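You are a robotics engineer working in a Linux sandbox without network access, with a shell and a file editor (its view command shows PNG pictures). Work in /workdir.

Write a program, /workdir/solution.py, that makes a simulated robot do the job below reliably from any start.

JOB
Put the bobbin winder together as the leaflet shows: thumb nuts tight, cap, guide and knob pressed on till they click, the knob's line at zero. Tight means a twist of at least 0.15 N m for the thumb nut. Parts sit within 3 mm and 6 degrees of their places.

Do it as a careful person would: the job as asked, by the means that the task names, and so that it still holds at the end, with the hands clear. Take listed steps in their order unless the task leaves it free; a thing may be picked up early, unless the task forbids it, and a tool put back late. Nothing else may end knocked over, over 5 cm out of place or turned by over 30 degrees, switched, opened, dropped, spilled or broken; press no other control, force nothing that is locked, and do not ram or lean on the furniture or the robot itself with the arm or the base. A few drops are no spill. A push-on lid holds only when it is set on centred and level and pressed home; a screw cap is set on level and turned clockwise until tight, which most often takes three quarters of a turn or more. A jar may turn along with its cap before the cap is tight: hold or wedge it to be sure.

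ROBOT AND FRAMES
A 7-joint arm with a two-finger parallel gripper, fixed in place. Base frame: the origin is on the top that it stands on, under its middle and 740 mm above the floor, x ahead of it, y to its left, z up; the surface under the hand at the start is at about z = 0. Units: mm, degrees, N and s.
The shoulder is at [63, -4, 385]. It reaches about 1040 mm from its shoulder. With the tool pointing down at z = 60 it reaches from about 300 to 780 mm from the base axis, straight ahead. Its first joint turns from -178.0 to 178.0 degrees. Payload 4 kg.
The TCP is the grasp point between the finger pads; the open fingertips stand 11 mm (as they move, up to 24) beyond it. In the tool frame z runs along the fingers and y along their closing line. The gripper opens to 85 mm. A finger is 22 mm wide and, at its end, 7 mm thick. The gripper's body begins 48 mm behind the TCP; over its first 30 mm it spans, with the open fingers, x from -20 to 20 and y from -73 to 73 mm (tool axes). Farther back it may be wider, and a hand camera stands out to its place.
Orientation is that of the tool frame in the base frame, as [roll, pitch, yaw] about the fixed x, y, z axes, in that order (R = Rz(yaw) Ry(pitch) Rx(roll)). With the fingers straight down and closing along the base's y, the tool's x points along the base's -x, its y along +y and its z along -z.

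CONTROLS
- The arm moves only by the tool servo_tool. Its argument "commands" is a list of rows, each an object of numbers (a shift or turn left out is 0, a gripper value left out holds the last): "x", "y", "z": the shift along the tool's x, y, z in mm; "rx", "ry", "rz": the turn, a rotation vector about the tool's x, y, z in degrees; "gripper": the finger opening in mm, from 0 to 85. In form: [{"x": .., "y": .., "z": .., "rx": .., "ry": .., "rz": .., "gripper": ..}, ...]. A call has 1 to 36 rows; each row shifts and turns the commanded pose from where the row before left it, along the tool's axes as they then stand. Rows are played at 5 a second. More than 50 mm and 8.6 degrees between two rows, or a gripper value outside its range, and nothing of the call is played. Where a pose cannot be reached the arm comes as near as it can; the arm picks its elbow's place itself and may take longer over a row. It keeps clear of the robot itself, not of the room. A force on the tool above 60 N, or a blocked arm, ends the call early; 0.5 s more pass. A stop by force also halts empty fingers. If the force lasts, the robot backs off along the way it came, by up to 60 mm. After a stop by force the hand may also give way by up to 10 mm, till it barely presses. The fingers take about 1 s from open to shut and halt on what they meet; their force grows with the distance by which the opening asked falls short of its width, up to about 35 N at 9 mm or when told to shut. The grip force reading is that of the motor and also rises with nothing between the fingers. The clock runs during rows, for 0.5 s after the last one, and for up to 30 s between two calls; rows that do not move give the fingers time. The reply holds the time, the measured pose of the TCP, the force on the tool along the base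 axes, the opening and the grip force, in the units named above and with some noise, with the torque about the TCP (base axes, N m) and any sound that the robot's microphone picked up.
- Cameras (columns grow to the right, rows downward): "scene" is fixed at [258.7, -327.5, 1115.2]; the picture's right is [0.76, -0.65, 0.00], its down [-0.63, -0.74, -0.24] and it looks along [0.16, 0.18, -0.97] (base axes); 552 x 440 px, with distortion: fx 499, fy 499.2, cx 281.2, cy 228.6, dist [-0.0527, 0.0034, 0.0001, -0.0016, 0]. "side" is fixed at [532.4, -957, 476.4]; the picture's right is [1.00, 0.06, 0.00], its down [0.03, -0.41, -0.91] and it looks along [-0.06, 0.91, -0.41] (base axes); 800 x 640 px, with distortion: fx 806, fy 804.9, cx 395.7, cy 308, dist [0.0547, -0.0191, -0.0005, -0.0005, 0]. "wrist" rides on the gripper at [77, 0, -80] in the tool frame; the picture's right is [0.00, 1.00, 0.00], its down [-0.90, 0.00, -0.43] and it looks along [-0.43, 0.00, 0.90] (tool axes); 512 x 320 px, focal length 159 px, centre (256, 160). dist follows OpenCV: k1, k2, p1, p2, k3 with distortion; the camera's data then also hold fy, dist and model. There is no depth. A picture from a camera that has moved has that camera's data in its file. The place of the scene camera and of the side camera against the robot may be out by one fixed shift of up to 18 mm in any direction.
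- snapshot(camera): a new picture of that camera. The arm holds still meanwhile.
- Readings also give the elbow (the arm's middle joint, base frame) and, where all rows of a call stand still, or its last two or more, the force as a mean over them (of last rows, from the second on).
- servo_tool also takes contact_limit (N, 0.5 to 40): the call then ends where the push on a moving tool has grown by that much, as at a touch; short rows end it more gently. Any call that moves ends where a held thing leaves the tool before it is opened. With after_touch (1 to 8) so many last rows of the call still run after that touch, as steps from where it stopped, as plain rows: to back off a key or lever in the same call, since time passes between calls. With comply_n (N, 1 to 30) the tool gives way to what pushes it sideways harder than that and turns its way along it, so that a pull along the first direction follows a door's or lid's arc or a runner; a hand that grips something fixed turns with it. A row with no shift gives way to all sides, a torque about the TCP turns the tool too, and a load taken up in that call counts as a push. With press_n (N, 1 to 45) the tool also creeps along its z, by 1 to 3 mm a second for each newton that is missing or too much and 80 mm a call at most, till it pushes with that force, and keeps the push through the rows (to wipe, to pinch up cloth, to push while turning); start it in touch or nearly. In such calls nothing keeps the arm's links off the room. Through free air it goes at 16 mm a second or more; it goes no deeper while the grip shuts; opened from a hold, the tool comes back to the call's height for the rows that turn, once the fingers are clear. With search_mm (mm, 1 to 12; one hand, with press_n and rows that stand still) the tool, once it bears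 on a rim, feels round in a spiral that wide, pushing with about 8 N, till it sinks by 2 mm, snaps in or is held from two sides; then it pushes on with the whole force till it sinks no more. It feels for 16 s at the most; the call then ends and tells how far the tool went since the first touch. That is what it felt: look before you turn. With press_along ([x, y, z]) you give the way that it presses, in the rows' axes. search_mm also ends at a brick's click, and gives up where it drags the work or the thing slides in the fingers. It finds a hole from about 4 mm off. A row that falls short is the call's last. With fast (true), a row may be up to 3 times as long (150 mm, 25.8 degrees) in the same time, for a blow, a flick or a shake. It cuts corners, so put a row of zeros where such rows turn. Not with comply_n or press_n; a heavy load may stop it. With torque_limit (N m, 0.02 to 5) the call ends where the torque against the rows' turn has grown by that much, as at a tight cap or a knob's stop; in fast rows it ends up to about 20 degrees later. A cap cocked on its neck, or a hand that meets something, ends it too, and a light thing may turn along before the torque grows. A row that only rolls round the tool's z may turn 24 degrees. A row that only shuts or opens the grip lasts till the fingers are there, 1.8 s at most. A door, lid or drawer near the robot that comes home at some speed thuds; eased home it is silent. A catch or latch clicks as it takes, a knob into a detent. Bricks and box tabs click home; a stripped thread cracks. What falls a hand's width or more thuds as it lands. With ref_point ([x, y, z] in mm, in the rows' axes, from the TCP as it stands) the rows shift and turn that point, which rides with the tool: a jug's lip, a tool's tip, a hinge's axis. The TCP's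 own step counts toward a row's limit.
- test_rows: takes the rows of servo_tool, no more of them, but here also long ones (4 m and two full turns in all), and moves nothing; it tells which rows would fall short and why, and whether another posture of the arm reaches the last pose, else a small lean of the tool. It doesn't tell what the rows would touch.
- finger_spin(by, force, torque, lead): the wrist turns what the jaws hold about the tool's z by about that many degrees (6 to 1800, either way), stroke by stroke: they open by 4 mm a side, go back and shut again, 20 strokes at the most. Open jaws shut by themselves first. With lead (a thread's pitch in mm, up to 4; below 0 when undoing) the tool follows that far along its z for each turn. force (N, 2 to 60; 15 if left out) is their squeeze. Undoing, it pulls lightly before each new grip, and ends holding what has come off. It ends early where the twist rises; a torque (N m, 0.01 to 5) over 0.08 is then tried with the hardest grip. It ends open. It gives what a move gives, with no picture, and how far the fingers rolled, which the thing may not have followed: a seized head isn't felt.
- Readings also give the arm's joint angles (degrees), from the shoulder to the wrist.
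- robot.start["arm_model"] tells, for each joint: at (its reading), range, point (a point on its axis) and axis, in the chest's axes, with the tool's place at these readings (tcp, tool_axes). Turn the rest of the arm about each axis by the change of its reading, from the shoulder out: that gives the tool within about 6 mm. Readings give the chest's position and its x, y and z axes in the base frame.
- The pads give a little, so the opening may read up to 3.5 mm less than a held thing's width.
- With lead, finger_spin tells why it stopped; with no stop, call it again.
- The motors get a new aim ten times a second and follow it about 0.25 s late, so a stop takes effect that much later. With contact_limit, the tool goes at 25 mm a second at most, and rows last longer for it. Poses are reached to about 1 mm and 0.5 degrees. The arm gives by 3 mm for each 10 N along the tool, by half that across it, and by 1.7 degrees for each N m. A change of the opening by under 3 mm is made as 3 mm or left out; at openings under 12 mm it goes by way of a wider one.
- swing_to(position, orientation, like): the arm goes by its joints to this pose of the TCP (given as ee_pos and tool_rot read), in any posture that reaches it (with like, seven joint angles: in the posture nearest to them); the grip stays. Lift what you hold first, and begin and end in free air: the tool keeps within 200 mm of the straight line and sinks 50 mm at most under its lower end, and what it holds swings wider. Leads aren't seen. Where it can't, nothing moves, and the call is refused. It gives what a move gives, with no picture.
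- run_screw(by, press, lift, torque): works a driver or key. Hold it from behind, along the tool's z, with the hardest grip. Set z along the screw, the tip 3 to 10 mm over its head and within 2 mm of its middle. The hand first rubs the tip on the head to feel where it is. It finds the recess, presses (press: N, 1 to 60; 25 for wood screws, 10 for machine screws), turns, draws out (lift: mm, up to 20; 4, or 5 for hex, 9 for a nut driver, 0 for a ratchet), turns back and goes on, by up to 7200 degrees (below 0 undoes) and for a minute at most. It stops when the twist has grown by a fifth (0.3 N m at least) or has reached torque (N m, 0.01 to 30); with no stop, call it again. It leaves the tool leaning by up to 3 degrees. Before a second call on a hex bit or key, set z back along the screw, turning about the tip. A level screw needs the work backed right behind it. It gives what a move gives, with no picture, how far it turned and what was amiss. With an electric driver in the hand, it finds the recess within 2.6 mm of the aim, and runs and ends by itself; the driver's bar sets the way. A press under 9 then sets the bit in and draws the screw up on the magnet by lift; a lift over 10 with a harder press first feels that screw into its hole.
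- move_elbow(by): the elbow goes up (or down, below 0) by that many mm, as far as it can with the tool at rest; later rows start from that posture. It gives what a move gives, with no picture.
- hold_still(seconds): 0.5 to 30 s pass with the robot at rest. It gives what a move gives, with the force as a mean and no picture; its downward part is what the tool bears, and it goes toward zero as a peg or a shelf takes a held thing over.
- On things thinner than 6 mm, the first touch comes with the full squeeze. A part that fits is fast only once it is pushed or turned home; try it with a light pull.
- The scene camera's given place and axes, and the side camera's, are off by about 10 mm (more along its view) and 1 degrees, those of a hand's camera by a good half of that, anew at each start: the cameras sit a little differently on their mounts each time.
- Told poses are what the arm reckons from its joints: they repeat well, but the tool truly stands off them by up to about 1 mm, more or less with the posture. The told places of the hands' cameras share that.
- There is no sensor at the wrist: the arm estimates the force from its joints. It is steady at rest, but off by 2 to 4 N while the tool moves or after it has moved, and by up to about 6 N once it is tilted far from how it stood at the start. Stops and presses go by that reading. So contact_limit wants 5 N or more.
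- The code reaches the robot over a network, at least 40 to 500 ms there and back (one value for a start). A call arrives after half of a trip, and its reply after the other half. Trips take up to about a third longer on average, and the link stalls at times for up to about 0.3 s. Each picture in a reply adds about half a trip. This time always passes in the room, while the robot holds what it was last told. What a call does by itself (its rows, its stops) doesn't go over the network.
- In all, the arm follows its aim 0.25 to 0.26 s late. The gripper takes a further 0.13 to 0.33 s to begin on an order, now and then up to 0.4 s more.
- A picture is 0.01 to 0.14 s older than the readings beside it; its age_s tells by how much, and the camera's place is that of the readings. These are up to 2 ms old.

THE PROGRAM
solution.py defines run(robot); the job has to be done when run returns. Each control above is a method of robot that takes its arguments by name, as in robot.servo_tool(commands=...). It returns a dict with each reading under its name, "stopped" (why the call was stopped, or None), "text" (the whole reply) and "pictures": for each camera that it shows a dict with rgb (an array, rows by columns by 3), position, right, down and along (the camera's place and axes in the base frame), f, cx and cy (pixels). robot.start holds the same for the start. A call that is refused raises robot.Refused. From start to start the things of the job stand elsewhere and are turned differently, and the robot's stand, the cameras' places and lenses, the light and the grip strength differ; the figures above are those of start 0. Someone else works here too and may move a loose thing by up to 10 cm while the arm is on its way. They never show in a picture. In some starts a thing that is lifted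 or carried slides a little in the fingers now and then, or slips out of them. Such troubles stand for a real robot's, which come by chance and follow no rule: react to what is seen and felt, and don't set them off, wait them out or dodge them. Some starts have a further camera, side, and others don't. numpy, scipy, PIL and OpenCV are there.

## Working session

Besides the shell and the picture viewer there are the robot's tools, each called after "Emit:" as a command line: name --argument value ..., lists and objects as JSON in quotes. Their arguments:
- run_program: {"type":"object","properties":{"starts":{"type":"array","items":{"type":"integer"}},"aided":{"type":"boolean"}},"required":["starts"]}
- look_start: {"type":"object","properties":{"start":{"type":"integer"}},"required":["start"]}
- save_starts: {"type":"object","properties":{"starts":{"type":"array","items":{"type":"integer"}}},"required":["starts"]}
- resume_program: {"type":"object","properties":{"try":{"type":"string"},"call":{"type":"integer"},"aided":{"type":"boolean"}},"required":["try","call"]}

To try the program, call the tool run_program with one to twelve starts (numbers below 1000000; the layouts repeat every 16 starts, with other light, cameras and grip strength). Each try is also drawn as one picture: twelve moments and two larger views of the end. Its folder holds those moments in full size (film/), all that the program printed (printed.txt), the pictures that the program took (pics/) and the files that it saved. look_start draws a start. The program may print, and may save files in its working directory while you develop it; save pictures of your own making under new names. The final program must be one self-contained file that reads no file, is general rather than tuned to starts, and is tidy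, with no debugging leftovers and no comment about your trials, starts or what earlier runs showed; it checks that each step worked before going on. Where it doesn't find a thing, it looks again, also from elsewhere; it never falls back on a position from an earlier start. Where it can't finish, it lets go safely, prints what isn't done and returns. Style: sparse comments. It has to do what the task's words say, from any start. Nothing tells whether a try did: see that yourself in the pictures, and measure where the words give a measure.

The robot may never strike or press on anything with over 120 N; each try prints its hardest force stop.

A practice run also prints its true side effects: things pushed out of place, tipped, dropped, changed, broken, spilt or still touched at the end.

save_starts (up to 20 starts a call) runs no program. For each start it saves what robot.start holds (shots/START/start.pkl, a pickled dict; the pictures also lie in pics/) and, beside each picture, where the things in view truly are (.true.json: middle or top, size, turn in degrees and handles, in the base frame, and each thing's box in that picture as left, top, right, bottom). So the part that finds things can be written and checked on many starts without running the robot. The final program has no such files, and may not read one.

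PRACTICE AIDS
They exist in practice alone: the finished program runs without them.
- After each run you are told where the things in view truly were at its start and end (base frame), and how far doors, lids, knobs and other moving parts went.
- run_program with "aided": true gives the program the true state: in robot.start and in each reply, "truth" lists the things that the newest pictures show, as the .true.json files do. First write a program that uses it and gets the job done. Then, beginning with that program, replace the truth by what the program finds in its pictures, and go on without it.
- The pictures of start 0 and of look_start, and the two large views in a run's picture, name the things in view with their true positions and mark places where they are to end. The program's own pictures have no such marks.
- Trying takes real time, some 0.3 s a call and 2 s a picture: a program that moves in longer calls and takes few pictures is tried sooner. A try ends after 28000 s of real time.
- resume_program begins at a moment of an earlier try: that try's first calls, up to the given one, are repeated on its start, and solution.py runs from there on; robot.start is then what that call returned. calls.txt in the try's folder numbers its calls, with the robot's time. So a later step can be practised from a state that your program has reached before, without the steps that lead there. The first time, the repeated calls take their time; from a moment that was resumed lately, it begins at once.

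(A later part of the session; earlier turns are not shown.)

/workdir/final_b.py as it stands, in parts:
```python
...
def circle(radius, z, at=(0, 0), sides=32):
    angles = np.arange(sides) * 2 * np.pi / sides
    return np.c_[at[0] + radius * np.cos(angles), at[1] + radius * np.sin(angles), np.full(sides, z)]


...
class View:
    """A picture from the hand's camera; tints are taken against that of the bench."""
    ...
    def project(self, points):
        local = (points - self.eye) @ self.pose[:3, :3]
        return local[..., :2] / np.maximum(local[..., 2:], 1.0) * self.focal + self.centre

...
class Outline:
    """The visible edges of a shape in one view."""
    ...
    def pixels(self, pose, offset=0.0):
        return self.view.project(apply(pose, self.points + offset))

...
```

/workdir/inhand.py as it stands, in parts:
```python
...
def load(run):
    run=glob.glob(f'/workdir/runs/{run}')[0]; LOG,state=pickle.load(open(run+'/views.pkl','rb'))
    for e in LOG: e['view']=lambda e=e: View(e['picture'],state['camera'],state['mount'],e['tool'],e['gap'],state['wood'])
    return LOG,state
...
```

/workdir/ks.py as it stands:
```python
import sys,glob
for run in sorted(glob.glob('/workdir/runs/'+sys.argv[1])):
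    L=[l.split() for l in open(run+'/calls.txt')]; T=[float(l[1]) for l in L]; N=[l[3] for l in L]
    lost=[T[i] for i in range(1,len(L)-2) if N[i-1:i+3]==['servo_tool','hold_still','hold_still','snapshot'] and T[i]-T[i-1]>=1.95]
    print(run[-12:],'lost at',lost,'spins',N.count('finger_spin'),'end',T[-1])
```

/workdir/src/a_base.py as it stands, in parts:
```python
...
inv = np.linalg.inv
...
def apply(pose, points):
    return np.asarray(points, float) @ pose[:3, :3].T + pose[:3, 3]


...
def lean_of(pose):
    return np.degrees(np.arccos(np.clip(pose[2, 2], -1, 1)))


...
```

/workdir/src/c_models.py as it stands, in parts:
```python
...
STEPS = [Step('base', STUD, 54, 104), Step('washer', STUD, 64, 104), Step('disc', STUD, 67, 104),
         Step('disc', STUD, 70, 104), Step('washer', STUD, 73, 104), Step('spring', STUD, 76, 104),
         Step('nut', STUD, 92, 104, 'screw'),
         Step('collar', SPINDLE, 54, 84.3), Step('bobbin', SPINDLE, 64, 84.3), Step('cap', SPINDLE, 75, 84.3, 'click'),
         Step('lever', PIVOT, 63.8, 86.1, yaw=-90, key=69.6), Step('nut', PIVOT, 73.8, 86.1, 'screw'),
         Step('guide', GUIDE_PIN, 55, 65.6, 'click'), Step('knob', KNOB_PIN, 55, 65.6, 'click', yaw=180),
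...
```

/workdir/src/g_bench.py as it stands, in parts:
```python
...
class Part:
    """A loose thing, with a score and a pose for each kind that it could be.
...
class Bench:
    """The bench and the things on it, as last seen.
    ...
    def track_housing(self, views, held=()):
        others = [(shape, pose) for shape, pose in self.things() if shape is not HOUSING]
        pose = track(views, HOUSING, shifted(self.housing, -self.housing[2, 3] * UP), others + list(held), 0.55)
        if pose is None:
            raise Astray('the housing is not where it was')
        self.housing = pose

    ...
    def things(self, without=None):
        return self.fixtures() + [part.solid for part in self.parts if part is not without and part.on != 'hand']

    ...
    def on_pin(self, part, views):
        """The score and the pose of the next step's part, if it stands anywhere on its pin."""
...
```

```bash
cd /workdir && cat v/o0.txt; python ks.py '063_*'
```

```text
1 washer 18 [0.07 0.08 0.24 0.29]
2 disc 18 [0.35 0.38 0.39 0.45]
3 disc 18 [0. 0. 0. 0.]
4 washer 18 [0.1  0.1  0.1  0.19]
5 spring 18 [0.35 0.36 0.38 0.39]
6 nut 18 [0.17 0.18 0.29 0.33]
7 collar 18 [0.3  0.31 0.35 0.39]
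8 bobbin 18 [0.7  0.82 0.82 0.86]
9 cap 18 [0.06 0.26 0.29 0.36]
10 lever 18 [0.05 0.05 0.06 0.07]
11 nut 18 [0.05 0.06 0.07 0.24]
12 guide 18 [0.43 0.46 0.51 0.58]
13 knob 18 [0.18 0.29 0.3  0.32]
14 pad 18 [0.24 0.26 0.28 0.33]
15 holder 18 [0.02 0.03 0.03 0.17]
16 cone 16 [0.06 0.07 0.09 0.26]
17 mast 16 [0.28 0.3  0.32 0.35]
18 bar 18 [0.04 0.04 0.06 0.1 ]
063_start274 lost at [811.1, 1037.0] spins 6 end 1782.9
```

```bash
cd /workdir && cat > t77.py <<'E'
"""t77.py N: on_pin for step N with its part absent and present"""
exec(open('/workdir/rb.py').read())
import builtins; P0=builtins.print; print=lambda *a,**k: None
n=int(sys.argv[1]); ims=[]; out={0:[],1:[]}
for run in sorted(glob.glob('/workdir/runs/05[236]_*/views.pkl'))[::int(sys.argv[2])]:
    LOG,s=pickle.load(open(run,'rb'))
    for there in (0,1):
        b=Bench(); b.housing=s['housing']; b.steps=STEPS[n:]; b.mounted=[(t.kind,t.seat) for t in STEPS[:n]]
        seat=b.housing@STEPS[n].seat; kind=STEPS[n].kind
        E=[e for e in LOG if e['step']==n-1+there][-1:]
        vs=[View(e['picture'],s['camera'],s['mount'],e['tool'],e['gap'],s['wood']) for e in E]
        try: b.track_housing(vs)
        except Trouble: continue
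        seat=b.housing@STEPS[n].seat
        q,p=b.on_pin(Part({kind:(0,seat)},'pin'),vs); out[there].append((round(float(q),2),round(float((inv(seat)@p)[2,3]),1),int(lean_of(p))))
        if not there and q>0.42 and len(ims)<6:
            v=vs[0]; u=v.project(apply(seat,[0,0,2])); im=cv2.resize(cv2.getRectSubPix(v.rgb[...,::-1].astype(np.uint8),(56,56),tuple(map(float,u))),None,fx=4,fy=4,interpolation=cv2.INTER_CUBIC)
            for x in (Outline(v,kind.shape,p,b.things(),step=2).pixels(p)-u+27.5)*4+1.5: cv2.circle(im,tuple(map(int,x.round())),1,(0,0,255),-1)
            ims.append(im)
P0('absent ',sorted(out[0])[::-1][:14],len(out[0])); P0('present',sorted(out[1])[:10],len(out[1]),'z range',min(o[1] for o in out[1]),max(o[1] for o in out[1]))
if ims: cv2.imwrite('/workdir/v/absent.png',np.hstack(ims))
E
OMP_NUM_THREADS=1 timeout 500 python t77.py 8 1
```

```text
absent  [(0.88, 9.9, 16), (0.87, 9.3, 15), (0.75, -2.0, 17), (0.72, -2.1, 15), (0.71, -0.4, 9), (0.69, -1.5, 17), (0.69, -1.9, 15), (0.67, 0.4, 15), (0.65, -2.6, 16), (0.64, -2.1, 16), (0.63, 0.2, 15), (0.63, 0.2, 14), (0.61, -2.0, 16), (0.6, -2.2, 16)] 36
present [(0.64, 0.3, 0), (0.64, 0.6, 0), (0.66, 4.1, 8), (0.68, 0.7, 0), (0.68, 0.8, 0), (0.69, 0.3, 0), (0.72, -0.2, 0), (0.72, 0.8, 0), (0.73, 0.3, 0), (0.74, 0.5, 0)] 36 z range -1.4 5.0
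```

View /workdir/v/absent.png

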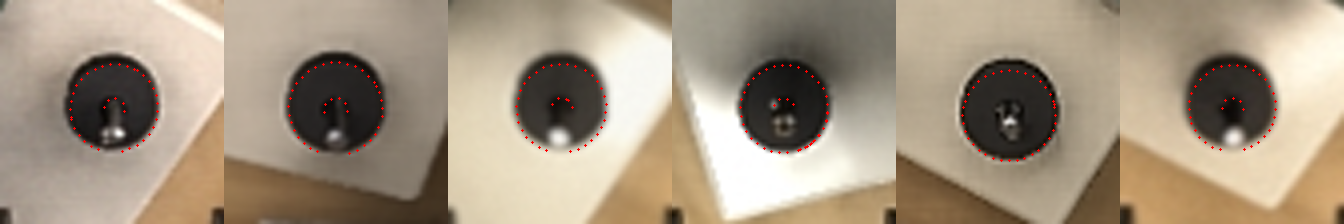

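```bash
cd /workdir && ls && grep -n "def on_pin" -A70 src/g_bench.py
```

```text
__pycache__
ba.py
ba0.pkl
build.py
ck.py
dev.py
dg.py
dv.sh
e1.py
e10.py
e11.py
e12.py
e13.py
e2.py
e3.py
e4.py
e5.py
e6.py
e7.py
e8.py
e9.py
ed.py
fake.py
final_a.py
final_b.py
fl.py
fs.py
guides.pkl
guides2.pkl
inhand.py
kf.py
kg.py
kh.py
kn.py
ks.py
lg.sh
mont.py
off.py
pd.py
pd2.py
pics
rb.py
rc.py
resume.txt
runs
shots
show.py
sl.py
sm.py
solution.py
src
src_old1
src_old10
src_old11
src_old12
src_old2
src_old3
src_old4
src_old5
src_old6
src_old7
src_old8
src_old9
st.py
start0
sv.pkl
t1.py
t10.py
t11.py
t12.py
t13.py
t14.py
t15.py
t16.py
t17.py
t18.py
t19.py
t2.py
t20.py
t21.py
t22.py
t23.py
t24.py
t25.py
t26.py
t27.py
t28.py
t29.py
t3.py
t30.py
t31.py
t32.py
t33.py
t34.py
t35.py
t36.py
t37.py
t38.py
t39.py
t4.py
t40.py
t41.py
t42.py
t43.py
t5.py
t50.py
t51.py
t52.py
t53.py
t54.py
t55.py
t56.py
t57.py
t58.py
t59.py
t6.py
t60.py
t61.py
t62.py
t63.py
t64.py
t65.py
t66.py
t67.py
t68.py
t69.py
t7.py
t70.py
t71.py
t72.py
t73.py
t74.py
t75.py
t76.py
t77.py
t8.py
t9.py
tail_dev.py
tail_survey.py
tc.sh
tr.py
v
x_check.py
x_flat.py
x_knob.py
x_knob2.py
x_pad.py
x_ref.py
x_spin.py
x_survey.py
x_thin.py
x_tight.py
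x_tight2.py
x_twist.py
x_under.py
xl.py
xs.py
253:    def on_pin(self, part, views):
254-        """The score and the pose of the next step's part, if it stands anywhere on its pin."""
255-        step, others = self.steps[0], self.things(part)
256-        kind, seat = step.kind, self.housing @ step.seat
257-        start, slack = seat @ frame(yaw=heading((inv(seat) @ part.pose)[:, 0])), (0.5, 0.5, 1.5, 0, 0, 4)
258-        heights = np.array_split(np.arange(0, step.entry - step.height + 2, 0.5)[:, None] * UP, 2)
259-        home = judge(views, kind, start, others, slack)
260-        leans = level_grid(45, 9) if kind.height < 0.4 * kind.width else level_grid(15, 7)
261-        cocked = [start @ frame(rotation=turn(lean)) for lean in leans]
262-        high = max((best_of([best_shift(views, kind.shape, pose, shifts, others) for pose in cocked], 2, views, kind,
263-                            others, (0.7, 0.7, 1.5, 4, 4, 4)) for shifts in heights), key=lambda fit: fit[0])
264-        print('   on pin', round(home[0], 2), (inv(seat) @ home[1])[:3, 3].round(1), '|', round(high[0], 2), (inv(seat) @ high[1])[:3, 3].round(1), lean_of(high[1]).round(), self.fast, truth_of(JOB[0], kind, home[1]))  #DBG
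265-        score, pose = high if high[0] > home[0] + 0.15 else home
266-        mistaken = self.has_twin() and not self.fast and self.is_twin(pose, views, others)
267-        return 0.0 if mistaken else score, pose
268-
269-    def has_twin(self):
270-        """Whether the next step's part goes right on to another of its kind."""
271-        return bool(self.mounted) and self.mounted[-1][0] is self.steps[0].kind
272-
273-    def is_twin(self, pose, views, others):
274-        """Whether a fit on the pin is that of the twin: it reaches below the seat, or is better one place down."""
275-        kind, seat = self.steps[0].kind, self.housing @ self.steps[0].seat
276-        foot, slack = apply(inv(seat) @ pose, kind.body)[:, 2].min(), (0.5, 0.5, 0.2, 0, 0, 0)
277-        rest = [other for other in others if other[0] is not kind.shape]
278-        upper = judge(views, kind, seat, others, slack)[0]
279-        lower = judge(views, kind, shifted(seat, -kind.height * UP), rest, slack)[0]
280-        print('   twin', round(foot, 1), round(upper, 2), round(lower, 2))  #DBG
281-        return foot < -2.5 or foot < kind.height and lower > upper + 0.25
282-
283-    def is_home(self, pose):
284-        """Whether the next step is done if its part sits so."""
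285-        step = self.steps[0]
286-        off, period = inv(self.housing @ step.seat) @ pose, step.kind.period or 1
287-        askew = abs((heading(off[:, 0]) + period / 2) % period - period / 2)
288-        print('   tick', off[:3, 3].round(1), round(askew, 1))  #DBG
289-        in_line = askew < (6 if step.kind.square else min(2.2 + 0.6 * self.retakes, 5))
290-        return in_line and (self.fast or step.fit == 'loose') and off[2, 3] < (4 if self.fast else 2.6)
291-
292-    def inspect(self, part, views, glance=False):
293-        """Finds how a part sits on its pin. A glance counts only if it bears out what was felt."""
294-        score, pose = self.on_pin(part, views)
295-        part.stirred = glance and (part.kind.lined or not (self.fast and score > 0.45 and self.is_home(pose)))
296-        if score > (0.2 if self.fast else 0.4):
297-            part.put(pose, 'pin')
298-        elif not part.stirred:
299-            self.parts.remove(part)
300-
301-    def share_out(self):
302-        """The part for each of the steps still to do, or None where there is none."""
303-        wanted = [step.kind for step in self.steps]
304-        scores = np.array([[part.options.get(kind, (0,))[0] for part in self.parts] + [0] for kind in wanted])
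305-        merits = np.where(scores > np.maximum(0.6 * scores.max(0), 0.29), scores - 0.2, 0) ** 2
306-        shares = [None] * len(wanted)
307-        for row, column in zip(*linear_sum_assignment(merits, maximize=True)):
308-            if merits[row, column]:
309-                shares[row] = self.parts[column]
310-                shares[row].kind = wanted[row]
311-        return shares
312-
313-    def candidates(self):
314-        """The parts that suit the next step; one that is on its pin rules the others out."""
315-        parts = [part for part in self.share_out() if part and part.kind is self.steps[0].kind]
316-        return [part for part in parts if part.on == 'pin'] or sorted(parts, key=lambda part: part.misses)
317-
318-    def tick_off(self):
319-        """Counts the next step as done if its part was last seen home on its pin."""
320-        part = next((part for part in self.parts if part.on == 'pin'), None)
321-        if part is None or part.stirred or not self.is_home(part.pose):
322-            return False
323-        seat = self.steps.pop(0).seat
```

```bash
cd /workdir && cat t77.py && cat t76.py && grep -n "on_pin" src/*.py
```

```text
"""t77.py N: on_pin for step N with its part absent and present"""
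exec(open('/workdir/rb.py').read())
import builtins; P0=builtins.print; print=lambda *a,**k: None
n=int(sys.argv[1]); ims=[]; out={0:[],1:[]}
for run in sorted(glob.glob('/workdir/runs/05[236]_*/views.pkl'))[::int(sys.argv[2])]:
    LOG,s=pickle.load(open(run,'rb'))
    for there in (0,1):
        b=Bench(); b.housing=s['housing']; b.steps=STEPS[n:]; b.mounted=[(t.kind,t.seat) for t in STEPS[:n]]
        seat=b.housing@STEPS[n].seat; kind=STEPS[n].kind
        E=[e for e in LOG if e['step']==n-1+there][-1:]
        vs=[View(e['picture'],s['camera'],s['mount'],e['tool'],e['gap'],s['wood']) for e in E]
        try: b.track_housing(vs)
        except Trouble: continue
        seat=b.housing@STEPS[n].seat
        q,p=b.on_pin(Part({kind:(0,seat)},'pin'),vs); out[there].append((round(float(q),2),round(float((inv(seat)@p)[2,3]),1),int(lean_of(p))))
        if not there and q>0.42 and len(ims)<6:
            v=vs[0]; u=v.project(apply(seat,[0,0,2])); im=cv2.resize(cv2.getRectSubPix(v.rgb[...,::-1].astype(np.uint8),(56,56),tuple(map(float,u))),None,fx=4,fy=4,interpolation=cv2.INTER_CUBIC)
            for x in (Outline(v,kind.shape,p,b.things(),step=2).pixels(p)-u+27.5)*4+1.5: cv2.circle(im,tuple(map(int,x.round())),1,(0,0,255),-1)
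            ims.append(im)
P0('absent ',sorted(out[0])[::-1][:14],len(out[0])); P0('present',sorted(out[1])[:10],len(out[1]),'z range',min(o[1] for o in out[1]),max(o[1] for o in out[1]))
if ims: cv2.imwrite('/workdir/v/absent.png',np.hstack(ims))
"""on_pin for each step, from real pictures in which its part is not yet there"""
exec(open('/workdir/rb.py').read())
import builtins; P0=builtins.print; print=lambda *a,**k: None
res={n:[] for n in range(1,19)}
for run in sorted(glob.glob('/workdir/runs/05[236]_*/views.pkl'))[::2]:
    LOG,s=pickle.load(open(run,'rb'))
    for n in res:
        b=Bench(); b.housing=s['housing']; b.steps=STEPS[n:]; b.mounted=[(t.kind,t.seat) for t in STEPS[:n]]
        seat=b.housing@STEPS[n].seat; kind=STEPS[n].kind; c=apply(seat,kind.centre)
        E=[e for e in LOG if e['step']==n-1][-1:]
        E+=[e for e in LOG if e['step']<n-1 and all(not np.allclose(t.seat[:2,3],STEPS[n].seat[:2,3]) for t in STEPS[e['step']:n]) and e['time']>150 and norm(e['tool'][:3,3]-c)<220][-12:]
        vs=[View(e['picture'],s['camera'],s['mount'],e['tool'],e['gap'],s['wood']) for e in E]
        vs=sorted((v for v in vs if v.shows(apply(seat,kind.core),shrink=0).all() and v.grain(c)<1.4),key=lambda v:v.grain(c))[:2]
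        if vs: res[n].append(b.on_pin(Part({kind:(0,seat)},'pin'),vs)[0])
for n,r in res.items(): P0(n,STEPS[n].kind.name,len(r),np.sort(r)[-4:].round(2))
src/g_bench.py:253:    def on_pin(self, part, views):
src/g_bench.py:294:        score, pose = self.on_pin(part, views)
src/h_scout.py:173:            part.options[step.kind] = bench.on_pin(part, self.close_views(part, 2))
src/j_job.py:332:        on_pin, hand.clicked, lowest = part.on == 'pin', False, step.height
src/j_job.py:335:        bench.retakes += on_pin
src/j_job.py:336:        if not on_pin:
src/j_job.py:350:            if not (bench.fast or on_pin or step.kind.soft or step.height - 7 < self.height() < step.entry - 5.5):
src/j_job.py:354:        elif on_pin:
src/j_job.py:358:        self.let_go(part.pose if step.fit == 'screw' and on_pin else self.grasp.pose, 'pin')
```

```bash
cd /workdir && cat src/g_bench.py
```

```text
# ---------------------------------------------------------------- what is where

class Part:
    """A loose thing, with a score and a pose for each kind that it could be.

    It stands on 'nothing' but a flat top, on the 'rack', or on its 'pin'.
    """

    def __init__(self, options, on='nothing'):
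        self.options, self.on = options, on
        self.kind = max(options, key=lambda kind: options[kind][0])
        self.misses, self.stirred = 0, False

    @property
    def score(self):
        return self.options[self.kind][0]

    @property
    def pose(self):
        return self.options[self.kind][1]

    @property
    def centre(self):
        return apply(self.pose, self.kind.centre)

    @property
    def solid(self):
        return self.kind.shape, self.pose

    @property
    def flat(self):
        return self.on == 'nothing' and np.ptp(apply(self.pose, self.kind.body)[:, 2]) < 5

    def put(self, pose, on):
        pose = self.kind.flipped(pose) if self.kind.flips and pose[2, 2] < -0.7 else pose
        self.options, self.on = {self.kind: (0.8, pose)}, on


class Bench:
    """The bench and the things on it, as last seen.

    fast: the part for the next step has been felt to seat, to click or to come tight.
    retakes: how often it has been taken again on its pin.
    """

    def __init__(self):
        self.outline = self.housing = self.leaflet = self.rack = None
        self.parts, self.mounted, self.steps = [], [], list(STEPS)
        self.surveyed, self.fast, self.retakes = False, False, 0

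    def widen(self, views):
        known = [] if self.outline is None else [self.outline]
        self.outline = hull(np.vstack(known + [wood_seen(view) for view in views]))

    def find_fixtures(self, views):
        self.housing = find_housing(views, self.outline)
        if self.housing is not None:
            self.leaflet = find_leaflet(views, self.outline, self.housing)
            self.rack = None
            self.rack = find_rack(views, self.outline, self.fixtures())
        if any(pose is None for pose in (self.housing, self.leaflet, self.rack)):
            return False
        self.parts = self.rack_parts()
        return True

    def rack_parts(self):
        """The parts of a full rack."""
        places = [(name, [x, 0, 24]) for name in PEGS for x in PEGS[name]] + [('mast', [0, 0, RACK_TOP + 1])]
        return [Part({KINDS[name]: (0.8, self.rack @ frame(at))}, 'rack') for name, at in places]

    def refit_fixtures(self, views):
        self.leaflet = refit_leaflet(views, self.leaflet)
        near = sorted(views, key=lambda view: norm(view.eye - apply(self.rack, [115, 0, 0])))[:4]
        others = [(HOUSING, self.housing), (LEAFLET, self.leaflet)]
        rack = best_shift(near, FULL_RACK, self.rack, level_grid(14, 2), others, half=1.2)[0]
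        self.move_rack(refine(near, FULL_RACK, rack, (3, 3, 0, 0, 0, 2), others, (3, 2, 1.5, 1), step=2.5)[0])

    def move_rack(self, pose):
        for part in self.parts:
            if part.on == 'rack':
                part.put(pose @ inv(self.rack) @ part.pose, 'rack')
        self.rack = pose

    def track_rack(self, views):
        others = [(shape, pose) for shape, pose in self.things() if shape is not RACK]
        pose = track(views, RACK, self.rack, others, 0.35)
        if pose is not None:
            self.move_rack(shifted(pose, -pose[2, 3] * UP))

    def rack_has_followed(self, views, motion, held):
        """Whether the rack fits the views better as hanging on a part that was so moved than on the bench."""
        others = [(shape, pose) for shape, pose in self.things() if shape is not RACK] + held
        risen = motion @ self.rack
        poses = [self.rack, shifted(risen, -risen[2, 3] * UP)]
        poses += [risen @ frame(rotation=turn([0, sag, 0])) for sag in (0, 3, 6)]
        fits = [refine(views, RACK, pose, (2, 2, 1, 0.5, 0.5, 2), others, (3, 2, 1.5, 1), step=2)[1] for pose in poses]
        print('   rack', np.round(fits, 2))  #DBG
        return max(fits[2:]) > max(*fits[:2], 0.4) + 0.1

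    def track_housing(self, views, held=()):
        others = [(shape, pose) for shape, pose in self.things() if shape is not HOUSING]
        pose = track(views, HOUSING, shifted(self.housing, -self.housing[2, 3] * UP), others + list(held), 0.55)
        if pose is None:
            raise Astray('the housing is not where it was')
        self.housing = pose

    def fixtures(self):
        things = [(STAND, np.eye(4)), (HOUSING, self.housing), (LEAFLET, self.leaflet), (RACK, self.rack)]
        return ([(shape, pose) for shape, pose in things if pose is not None]
                + [(kind.shape, self.housing @ pose) for kind, pose in self.mounted])

    def things(self, without=None):
        return self.fixtures() + [part.solid for part in self.parts if part is not without and part.on != 'hand']

    def free_spots(self, foot, near, without):
        """Clear places on the bench within easy reach, best first."""
        spots = level_grid(640, 30) + foot
        spots = spots[(norm(spots - foot, axis=1) > 300) & (inside(self.outline, spots) > 90)]
        taken = np.vstack([apply(pose, shape.skin()[::5])[:, :2] for shape, pose in self.things(without)])
        clear = cKDTree(taken).query(spots[:, :2])[0]
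        merit = np.minimum(clear, 130) - 0.05 * norm(spots - near, axis=1)
        merit -= 0.15 * abs(norm(spots - foot, axis=1) - 470)
        chosen = []
        for index in np.argsort(-merit):
            if clear[index] > 45 and all(norm(spots[index] - spot) > 70 for spot in chosen):
                chosen.append(spots[index])
        return chosen

    def open_side(self, part, foot):
        """The level shift that gives a part the most room and keeps it on the top that bears it."""
        body, ground = apply(part.pose, part.kind.shape.corners), self.outline
        taken = np.vstack([apply(pose, shape.skin()) for shape, pose in self.things(part)])
        tree = cKDTree(taken[taken[:, 2] > body[:, 2].min() + 3, :2])
        if body[:, 2].min() > RACK_TOP / 2:
            shape, pose = (HOUSING, self.housing) if body[:, 2].min() > DECK - 10 else (RACK, self.rack)
            ground = hull(apply(pose, shape.corners)[:, :2])

        def merit(shift):
            room = min(tree.query((body + shift)[:, :2])[0].min(), inside(self.outline, body + shift).min(), 60)
            over = max(10 - inside(ground, part.centre + shift), 0)
            return room - 0.15 * abs(norm(part.centre + shift - foot) - 470) - 10 * over

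        shifts = np.vstack([circle(length, 0) for length in (15, 25, 40)])
        return max(shifts, key=lambda shift: sum(merit(share * shift) for share in (0.3, 0.6, 1)))

    def explains(self, part, view):
        """Whether a part is known well enough to account for what this view shows at its place."""
        if part.on != 'nothing' or part.kind.name == 'cone':
            return True
        if part not in self.share_out() or part.score < 0.55:
            return False
        # Glare bleaches any colour, so a later view may prove a part to be something else.
        in_sight = view.shows(apply(part.pose, part.kind.core), self.things(part), 6, 0).all()
        return not in_sight or colour_match(view, part.kind, part.pose) > 0.25

    def follow(self, part, view):
        """Moves a part to where the view shows it, if it has been pushed a little."""
        kind, others = part.kind, self.things(part)
        if judge([view], kind, part.pose, others)[0] < 0.25:
            spot = np.r_[part.centre[:2], apply(part.pose, kind.shape.corners)[:, 2].min()]
            score, pose = seek([view], kind, spot, kind.width, others)
            print('   follow', kind.name, round(score, 2), part.centre.round(), pose is not None and apply(pose, kind.centre).round())  #DBG
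            if score > 0.55:
                part.options, part.stirred = {kind: (score, pose)}, True

    def scan(self, views):
        """Brings the loose parts up to date with these views."""
        searching = self.surveyed and self.missing()
        for part in [part for part in self.parts if part.on == 'nothing']:
            core = apply(part.pose, part.kind.core)
            seen = [view for view in views if view.shows(core, self.things(part), 6, 0).all()]
            view = min(seen, key=lambda view: norm(view.eye - part.centre), default=None)
            if view is None or view.grain(part.centre) >= 2.5:
                continue
            if view.share(view.wood, core) > 0.6:
                print('   gone', part.kind.name, part.centre.round())  #DBG
                self.parts.remove(part)
            elif searching and self.explains(part, view):
                self.follow(part, view)
        wanted = [step.kind for step in self.steps]
        placed = [part.kind for part in self.parts if part.on != 'nothing']
        kinds = [kind for kind in KINDS.values() if wanted.count(kind) > placed.count(kind)]
        for view in views:
            known = self.fixtures() + [part.solid for part in self.parts if self.explains(part, view)]
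            for colour, pixel, area in blobs(view, known, self.outline):
                options = identify(view, views, kinds, colour, pixel, area, known)
                if options:
                    self.admit(Part(options))

    def admit(self, part):
        """Adds a part, or pools it with those already known at its place."""

        def is_same(other):
            colours, widths = {other.kind.colour, part.kind.colour}, (other.kind.width, part.kind.width)
            alike = len(colours) == 1 or colours <= set(PLAIN)
            if alike and other.on == 'nothing' and overlap(other.solid, part.solid):
                return True
            return norm(other.centre - part.centre) < (0.4 * sum(widths) + 4 if alike else 0.5 * max(widths) + 2)

        rivals = list(filter(is_same, self.parts))
        options = {}
        for kind, (score, pose) in itertools.chain(*(one.options.items() for one in [*rivals, part])):
            if score > options.get(kind, (0,))[0]:
                options[kind] = score, pose
        best = Part(options)
        if best.score > 0.3 and all(other.on == 'nothing' for other in rivals):
            kept = rivals[0] if rivals else part
            if not rivals: print('   new', best.kind.name, round(best.score, 2), best.centre.round(), lean_of(best.pose).round())  #DBG
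            kept.options, kept.kind = options, best.kind
            kept.stirred |= self.surveyed and not rivals
            self.parts = [other for other in self.parts if other not in rivals] + [kept]

    def review(self, part, views):
        """Judges a part anew from closer views. If it is not seen, it is first doubted and then forgotten."""
        if part.on == 'rack':
            self.track_rack(views)
        # The rack tells the turn of what it holds better than their own outlines do.
        others, (reach, swing) = self.things(part), {'nothing': (6, 8), 'pin': (3, 8), 'rack': (3, 0)}[part.on]
        options = {kind: refit(views, kind, pose, others, reach, (2, 2, 0.5, 0, 0, swing))
                   for kind, (_, pose) in part.options.items()}
        print('   review', {k.name: round(float(v[0]), 2) for k, v in options.items()}, apply(options[part.kind][1], part.kind.centre).round(1))  #DBG
        # The mast mirrors what is round it; only the fingers can tell that it has left the rack.
        if part.on == 'rack' and part.kind.name == 'mast' and part.misses < 2:
            options[part.kind] = 0.8, options[part.kind][1]
        if max(score for score, _ in options.values()) >= 0.3:
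            part.options, part.stirred = options, False
        elif part.stirred:
            self.parts.remove(part)
        else:
            part.stirred = True

    def settle(self, part, views, least=0.3):
        """Finds out how a part rests that has been dropped or moved."""
        kind, others = part.kind, self.things(part)
        floor = apply(part.pose, kind.shape.corners)[:, 2].min()
        spot = np.r_[part.centre[:2], min((0.0, RACK_TOP, DECK, BLOCK), key=lambda level: abs(level - floor))]
        score, pose = seek(views, kind, spot, 16, others)
        if score < 0.55:
            leaning = seek_leaning(views, kind, spot, 22, others)
            score, pose = leaning if leaning[0] > max(score + 0.12, 0.4) else (score, pose)
        print('   settled', round(score, 2), pose is not None and (apply(pose, kind.centre).round(), lean_of(pose).round()), pose is not None and truth_of(JOB[0], kind, pose), len(views))  #DBG
        part.options[kind], part.stirred = (score, part.pose if pose is None else pose), False
        if score < least:
            del part.options[kind]
            if max([score for score, _ in part.options.values()] + [0]) < 0.4:
                self.parts.remove(part)
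            else:
                part.kind = Part(part.options).kind

    def missing(self):
        return {step.kind for step, part in zip(self.steps, self.share_out()) if part is None}

    def on_pin(self, part, views):
        """The score and the pose of the next step's part, if it stands anywhere on its pin."""
        step, others = self.steps[0], self.things(part)
        kind, seat = step.kind, self.housing @ step.seat
        start, slack = seat @ frame(yaw=heading((inv(seat) @ part.pose)[:, 0])), (0.5, 0.5, 1.5, 0, 0, 4)
        heights = np.array_split(np.arange(0, step.entry - step.height + 2, 0.5)[:, None] * UP, 2)
        home = judge(views, kind, start, others, slack)
        leans = level_grid(45, 9) if kind.height < 0.4 * kind.width else level_grid(15, 7)
        cocked = [start @ frame(rotation=turn(lean)) for lean in leans]
        high = max((best_of([best_shift(views, kind.shape, pose, shifts, others) for pose in cocked], 2, views, kind,
                            others, (0.7, 0.7, 1.5, 4, 4, 4)) for shifts in heights), key=lambda fit: fit[0])
        print('   on pin', round(home[0], 2), (inv(seat) @ home[1])[:3, 3].round(1), '|', round(high[0], 2), (inv(seat) @ high[1])[:3, 3].round(1), lean_of(high[1]).round(), self.fast, truth_of(JOB[0], kind, home[1]))  #DBG
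        score, pose = high if high[0] > home[0] + 0.15 else home
        mistaken = self.has_twin() and not self.fast and self.is_twin(pose, views, others)
        return 0.0 if mistaken else score, pose

    def has_twin(self):
        """Whether the next step's part goes right on to another of its kind."""
        return bool(self.mounted) and self.mounted[-1][0] is self.steps[0].kind

    def is_twin(self, pose, views, others):
        """Whether a fit on the pin is that of the twin: it reaches below the seat, or is better one place down."""
        kind, seat = self.steps[0].kind, self.housing @ self.steps[0].seat
        foot, slack = apply(inv(seat) @ pose, kind.body)[:, 2].min(), (0.5, 0.5, 0.2, 0, 0, 0)
        rest = [other for other in others if other[0] is not kind.shape]
        upper = judge(views, kind, seat, others, slack)[0]
        lower = judge(views, kind, shifted(seat, -kind.height * UP), rest, slack)[0]
        print('   twin', round(foot, 1), round(upper, 2), round(lower, 2))  #DBG
        return foot < -2.5 or foot < kind.height and lower > upper + 0.25

    def is_home(self, pose):
        """Whether the next step is done if its part sits so."""
        step = self.steps[0]
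        off, period = inv(self.housing @ step.seat) @ pose, step.kind.period or 1
        askew = abs((heading(off[:, 0]) + period / 2) % period - period / 2)
        print('   tick', off[:3, 3].round(1), round(askew, 1))  #DBG
        in_line = askew < (6 if step.kind.square else min(2.2 + 0.6 * self.retakes, 5))
        return in_line and (self.fast or step.fit == 'loose') and off[2, 3] < (4 if self.fast else 2.6)

    def inspect(self, part, views, glance=False):
        """Finds how a part sits on its pin. A glance counts only if it bears out what was felt."""
        score, pose = self.on_pin(part, views)
        part.stirred = glance and (part.kind.lined or not (self.fast and score > 0.45 and self.is_home(pose)))
        if score > (0.2 if self.fast else 0.4):
            part.put(pose, 'pin')
        elif not part.stirred:
            self.parts.remove(part)

    def share_out(self):
        """The part for each of the steps still to do, or None where there is none."""
        wanted = [step.kind for step in self.steps]
        scores = np.array([[part.options.get(kind, (0,))[0] for part in self.parts] + [0] for kind in wanted])
        merits = np.where(scores > np.maximum(0.6 * scores.max(0), 0.29), scores - 0.2, 0) ** 2
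        shares = [None] * len(wanted)
        for row, column in zip(*linear_sum_assignment(merits, maximize=True)):
            if merits[row, column]:
                shares[row] = self.parts[column]
                shares[row].kind = wanted[row]
        return shares

    def candidates(self):
        """The parts that suit the next step; one that is on its pin rules the others out."""
        parts = [part for part in self.share_out() if part and part.kind is self.steps[0].kind]
        return [part for part in parts if part.on == 'pin'] or sorted(parts, key=lambda part: part.misses)

    def tick_off(self):
        """Counts the next step as done if its part was last seen home on its pin."""
        part = next((part for part in self.parts if part.on == 'pin'), None)
        if part is None or part.stirred or not self.is_home(part.pose):
            return False
        seat = self.steps.pop(0).seat
        self.parts.remove(part)
        self.mounted.append((part.kind, seat @ frame(yaw=heading((inv(self.housing @ seat) @ part.pose)[:, 0]))))
        self.fast, self.retakes = False, 0
        return True
```

```bash
cd /workdir && cat src/h_scout.py
```

```text
# ---------------------------------------------------------------- looking round

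class Scout:
    """Moves the camera about to fill in the bench."""

    def __init__(self, hand, bench):
        self.hand, self.bench = hand, bench
        self.home = hand.footprint()
        self.rounds, self.dead_ends, self.mirages = 0, [], collections.deque(maxlen=6)

    def space(self, without=None, floor=0.0):
        bench = self.bench
        things = bench.things(without)
        # A part that is lost may have fallen on to its pin.
        if bench.surveyed and not bench.candidates():
            things.append((bench.steps[0].kind.shape, bench.housing @ bench.steps[0].seat))
        return Space(self.hand.arm, things, hull(np.vstack([bench.outline, self.home])), floor)

    def visit(self, pose, joints, space):
        """A view from this pose, or None if there is no free way to it."""
        points = self.hand.arm.forward(joints[None])[1][0]
        if min(space.room(pose, self.hand.gap), space.arm_room(pose, points)) < 12:
            return None
        try:
            self.hand.travel(pose, joints, space, berths=(28, 14))
        except NoWay:
            return None
        return self.hand.look()

    def stations(self, height, spacing):
        """Reachable poses that turn the camera to the ground; they differ from round to round."""
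        poses, phase = [], 0.37 * self.rounds % 1
        self.rounds += 1
        for radius in np.arange(130 + phase * spacing, 850, spacing):
            for bearing in np.arange(phase, 2 * np.pi * radius / spacing) * np.degrees(spacing / radius):
                position = self.hand.arm.foot + turn([0, 0, bearing]) @ [radius, 0, height]
                poses += [frame(position, pointing_down(bearing + yaw, tilt))
                          for yaw, tilt in ((0, 28), (0, 45), (80, 22), (-80, 22), (0, -10))]
        joints, costs = self.hand.arm.postures(poses)
        return [(pose, q) for pose, q, cost in zip(poses, joints, costs) if cost < 3]

    def sweep(self, floor, margin, least):
        """Yields views from above the floor, till the bench and a margin round it have been seen."""
        cells = level_grid(1500, 40) + self.hand.arm.foot
        unseen, stations = np.ones(len(cells), bool), self.stations(floor + 45, 0.3 * floor + 70)
        for _ in range(20):
            space, fixtures = self.space(floor=floor), self.bench.fixtures()
            wanted = np.nonzero(unseen & (inside(self.bench.outline, cells) > -margin))[0]

            def covered(view, screens):
                near = wanted[norm((cells[wanted] - view.eye)[:, :2], axis=1) < 1.2 * view.eye[2]]
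                return near[view.shows(cells[near], screens, 12)]

            def worth(station, screens):
                count = len(covered(self.hand.view.moved(station[0]), screens))
                return count / (1 + abs(station[1] - self.hand.joints).max() / 200) * (count >= least)

            ranked = sorted((s for s in stations if space.room(s[0], self.hand.gap) > 12), key=lambda s: -worth(s, ()))
            scored = [(worth(station, fixtures), station) for station in ranked[:40]]
            views = (self.visit(*station, space) for score, station in sorted(scored, key=lambda s: -s[0]) if score)
            view = next(filter(None, views), None)
            if view is None:
                return
            unseen[covered(view, fixtures)] = False
            yield view

    def views_of(self, point, distance, floor, count, tilts=(5, 22, 42), slant=0.0):
        """Views of a point from well spread sides and tilts; slant favours those that look most from the side."""
        poses, fixtures = [], self.bench.fixtures()
        for yaw, tilt in itertools.product(range(0, 360, 20), tilts):
            pose = frame(rotation=pointing_down(yaw, tilt))
            pose = shifted(pose, point - apply(self.hand.view.moved(pose).pose, [0, -0.1 * distance, distance]))
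            if self.hand.view.moved(pose).shows(point[None], fixtures, shrink=4)[0]:
                poses.append(pose)
        postures = self.hand.arm.postures(poses) if poses else ([], [])
        options = [(pose, q) for pose, q, cost in zip(poses, *postures) if cost < 4]
        space, views = self.space(floor=floor), []

        def novelty(option):
            turns = [norm(turn_of(inv(view.tool) @ option[0])) for view in views]
            return min(turns + [62]) - 0.12 * abs(option[1] - self.hand.joints).max() - slant * option[0][2, 0]

        while options and len(views) < count:
            options.sort(key=novelty)
            views += filter(None, [self.visit(*options.pop(), space)])
        if not views and max(tilts) < 45:
            return self.views_of(point, distance + 70, floor, count, (45, 60, 75), slant)
        return views or [self.hand.look()]

    def close_views(self, part, count):
        """Views that tell how high a part is and which way up."""
        return self.views_of(part.centre, 150 + part.kind.shape.radius, 15, count, (-28, -12, 5, 22, 38), 45)

    def survey(self):
        """Finds the fixtures from on high, then the camera's place on the hand, then the loose parts."""
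        hand, bench = self.hand, self.bench
        views = [hand.view]
        bench.widen(views)
        hand.glide(shifted(hand.tool, max(0, 350 - hand.tool[2, 3]) * UP))
        for _ in range(3):
            for view in self.sweep(300, 120, 25):
                views.append(view)
                bench.widen([view])
            if bench.find_fixtures(views):
                break
        else:
            raise Trouble('the housing, the leaflet or the rack was not found')
        for distance in (210, 260, 310):
            close = self.views_of(apply(bench.housing, DECK * UP), distance, 120, 7)
            found = calibrate(close, bench.housing, hand.mount)
            if found:
                break
        else:
            raise Trouble('the housing could not be measured')
        hand.mount, bench.housing = found
        for view in views:
            view.pose = view.told @ hand.mount
        bench.outline = None
        bench.widen(views + close)
        bench.refit_fixtures(views + close)
        low = list(self.sweep(110, -10, 4))
        bench.refit_fixtures(low + close)
        bench.scan(low + close)

    def search(self, near=None, repeat=0):
        """Looks for the parts that are missing, first where one was lost; each repeat begins elsewhere."""
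        bench = self.bench
        # A part is hard to tell from its twin on the pin, so it is sought there only if it fell close by.
        close = near is not None and norm(apply(inv(bench.housing @ bench.steps[0].seat), near)[:2]) < 30
        search_housing = functools.partial(self.search_housing, pin_too=close or not bench.has_twin())
        looks = list(np.roll([self.search_bench, search_housing, self.search_rack], -repeat))
        if near is not None:
            tops = (search_housing, HOUSING, bench.housing), (self.search_rack, RACK, bench.rack)
            first = [look for look, shape, pose in tops if inside(hull(apply(pose, shape.corners)[:, :2]), near) > -80]
            looks.sort(key=lambda look: look not in first)
            looks.insert(0, lambda: bench.scan(self.views_of(near, 265, 105, 2)))
        for look in looks:
            if bench.missing():
                look()

    def search_bench(self):
        for view in itertools.chain(self.sweep(110, 0, 4), self.sweep(180, 0, 4)):
            self.bench.scan([view])
            if not self.bench.missing():
                return

    def comb(self, views, spots):
        """Seeks the missing parts on a fixture's top, where they do not stand out by their colour."""
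        bench = self.bench
        for kind in bench.missing():
            fits = sorted((seek(views, kind, spot, 25, bench.things()) for spot in spots), key=lambda fit: -fit[0])
            hints = (Part({kind: fit}) for fit in fits if fit[0] > 0.28)
            fresh = (part for part in hints if all(norm(part.centre - place) > 10 for place in self.mirages))
            for part in itertools.islice(fresh, 2):
                print('   hint', kind.name, round(part.score, 2), part.centre.round())  #DBG
                self.mirages.append(part.centre)
                bench.parts.append(part)
                bench.settle(part, self.close_views(part, 3), 0.45)
                if part in bench.parts:
                    self.mirages.clear()
                    break

    def look_over_housing(self):
        views = self.views_of(apply(self.bench.housing, DECK * UP), 230, 130, 4)
        self.bench.track_housing(views)
        return views

    def search_housing(self, pin_too):
        bench, step, views = self.bench, self.bench.steps[0], self.look_over_housing()
        bench.scan(views)
        if pin_too and step.kind in bench.missing():
            part = Part({step.kind: (0, bench.housing @ step.seat)}, 'pin')
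            part.options[step.kind] = bench.on_pin(part, self.close_views(part, 2))
            bench.parts += [part] * bool(part.score > 0.45)
        spots = [(x, y, DECK) for x in np.linspace(-108, 108, 7) for y in (-52, -17, 17, 52)] + [(100, 22, BLOCK)]
        self.comb(views, apply(bench.housing, spots))

    def search_rack(self):
        bench = self.bench
        views = self.views_of(apply(bench.rack, [115, 0, RACK_TOP]), 250, 105, 3)
        bench.scan(views)
        for part in bench.rack_parts():
            if part.kind in bench.missing() and all(norm(part.centre - other.centre) > 15 for other in bench.parts):
                part.stirred, part.misses = True, 2
                bench.parts.append(part)
                bench.review(part, views)
        self.comb(views, apply(bench.rack, [(x, y, RACK_TOP) for x in np.linspace(20, 236, 7) for y in (-15, 15)]))
```

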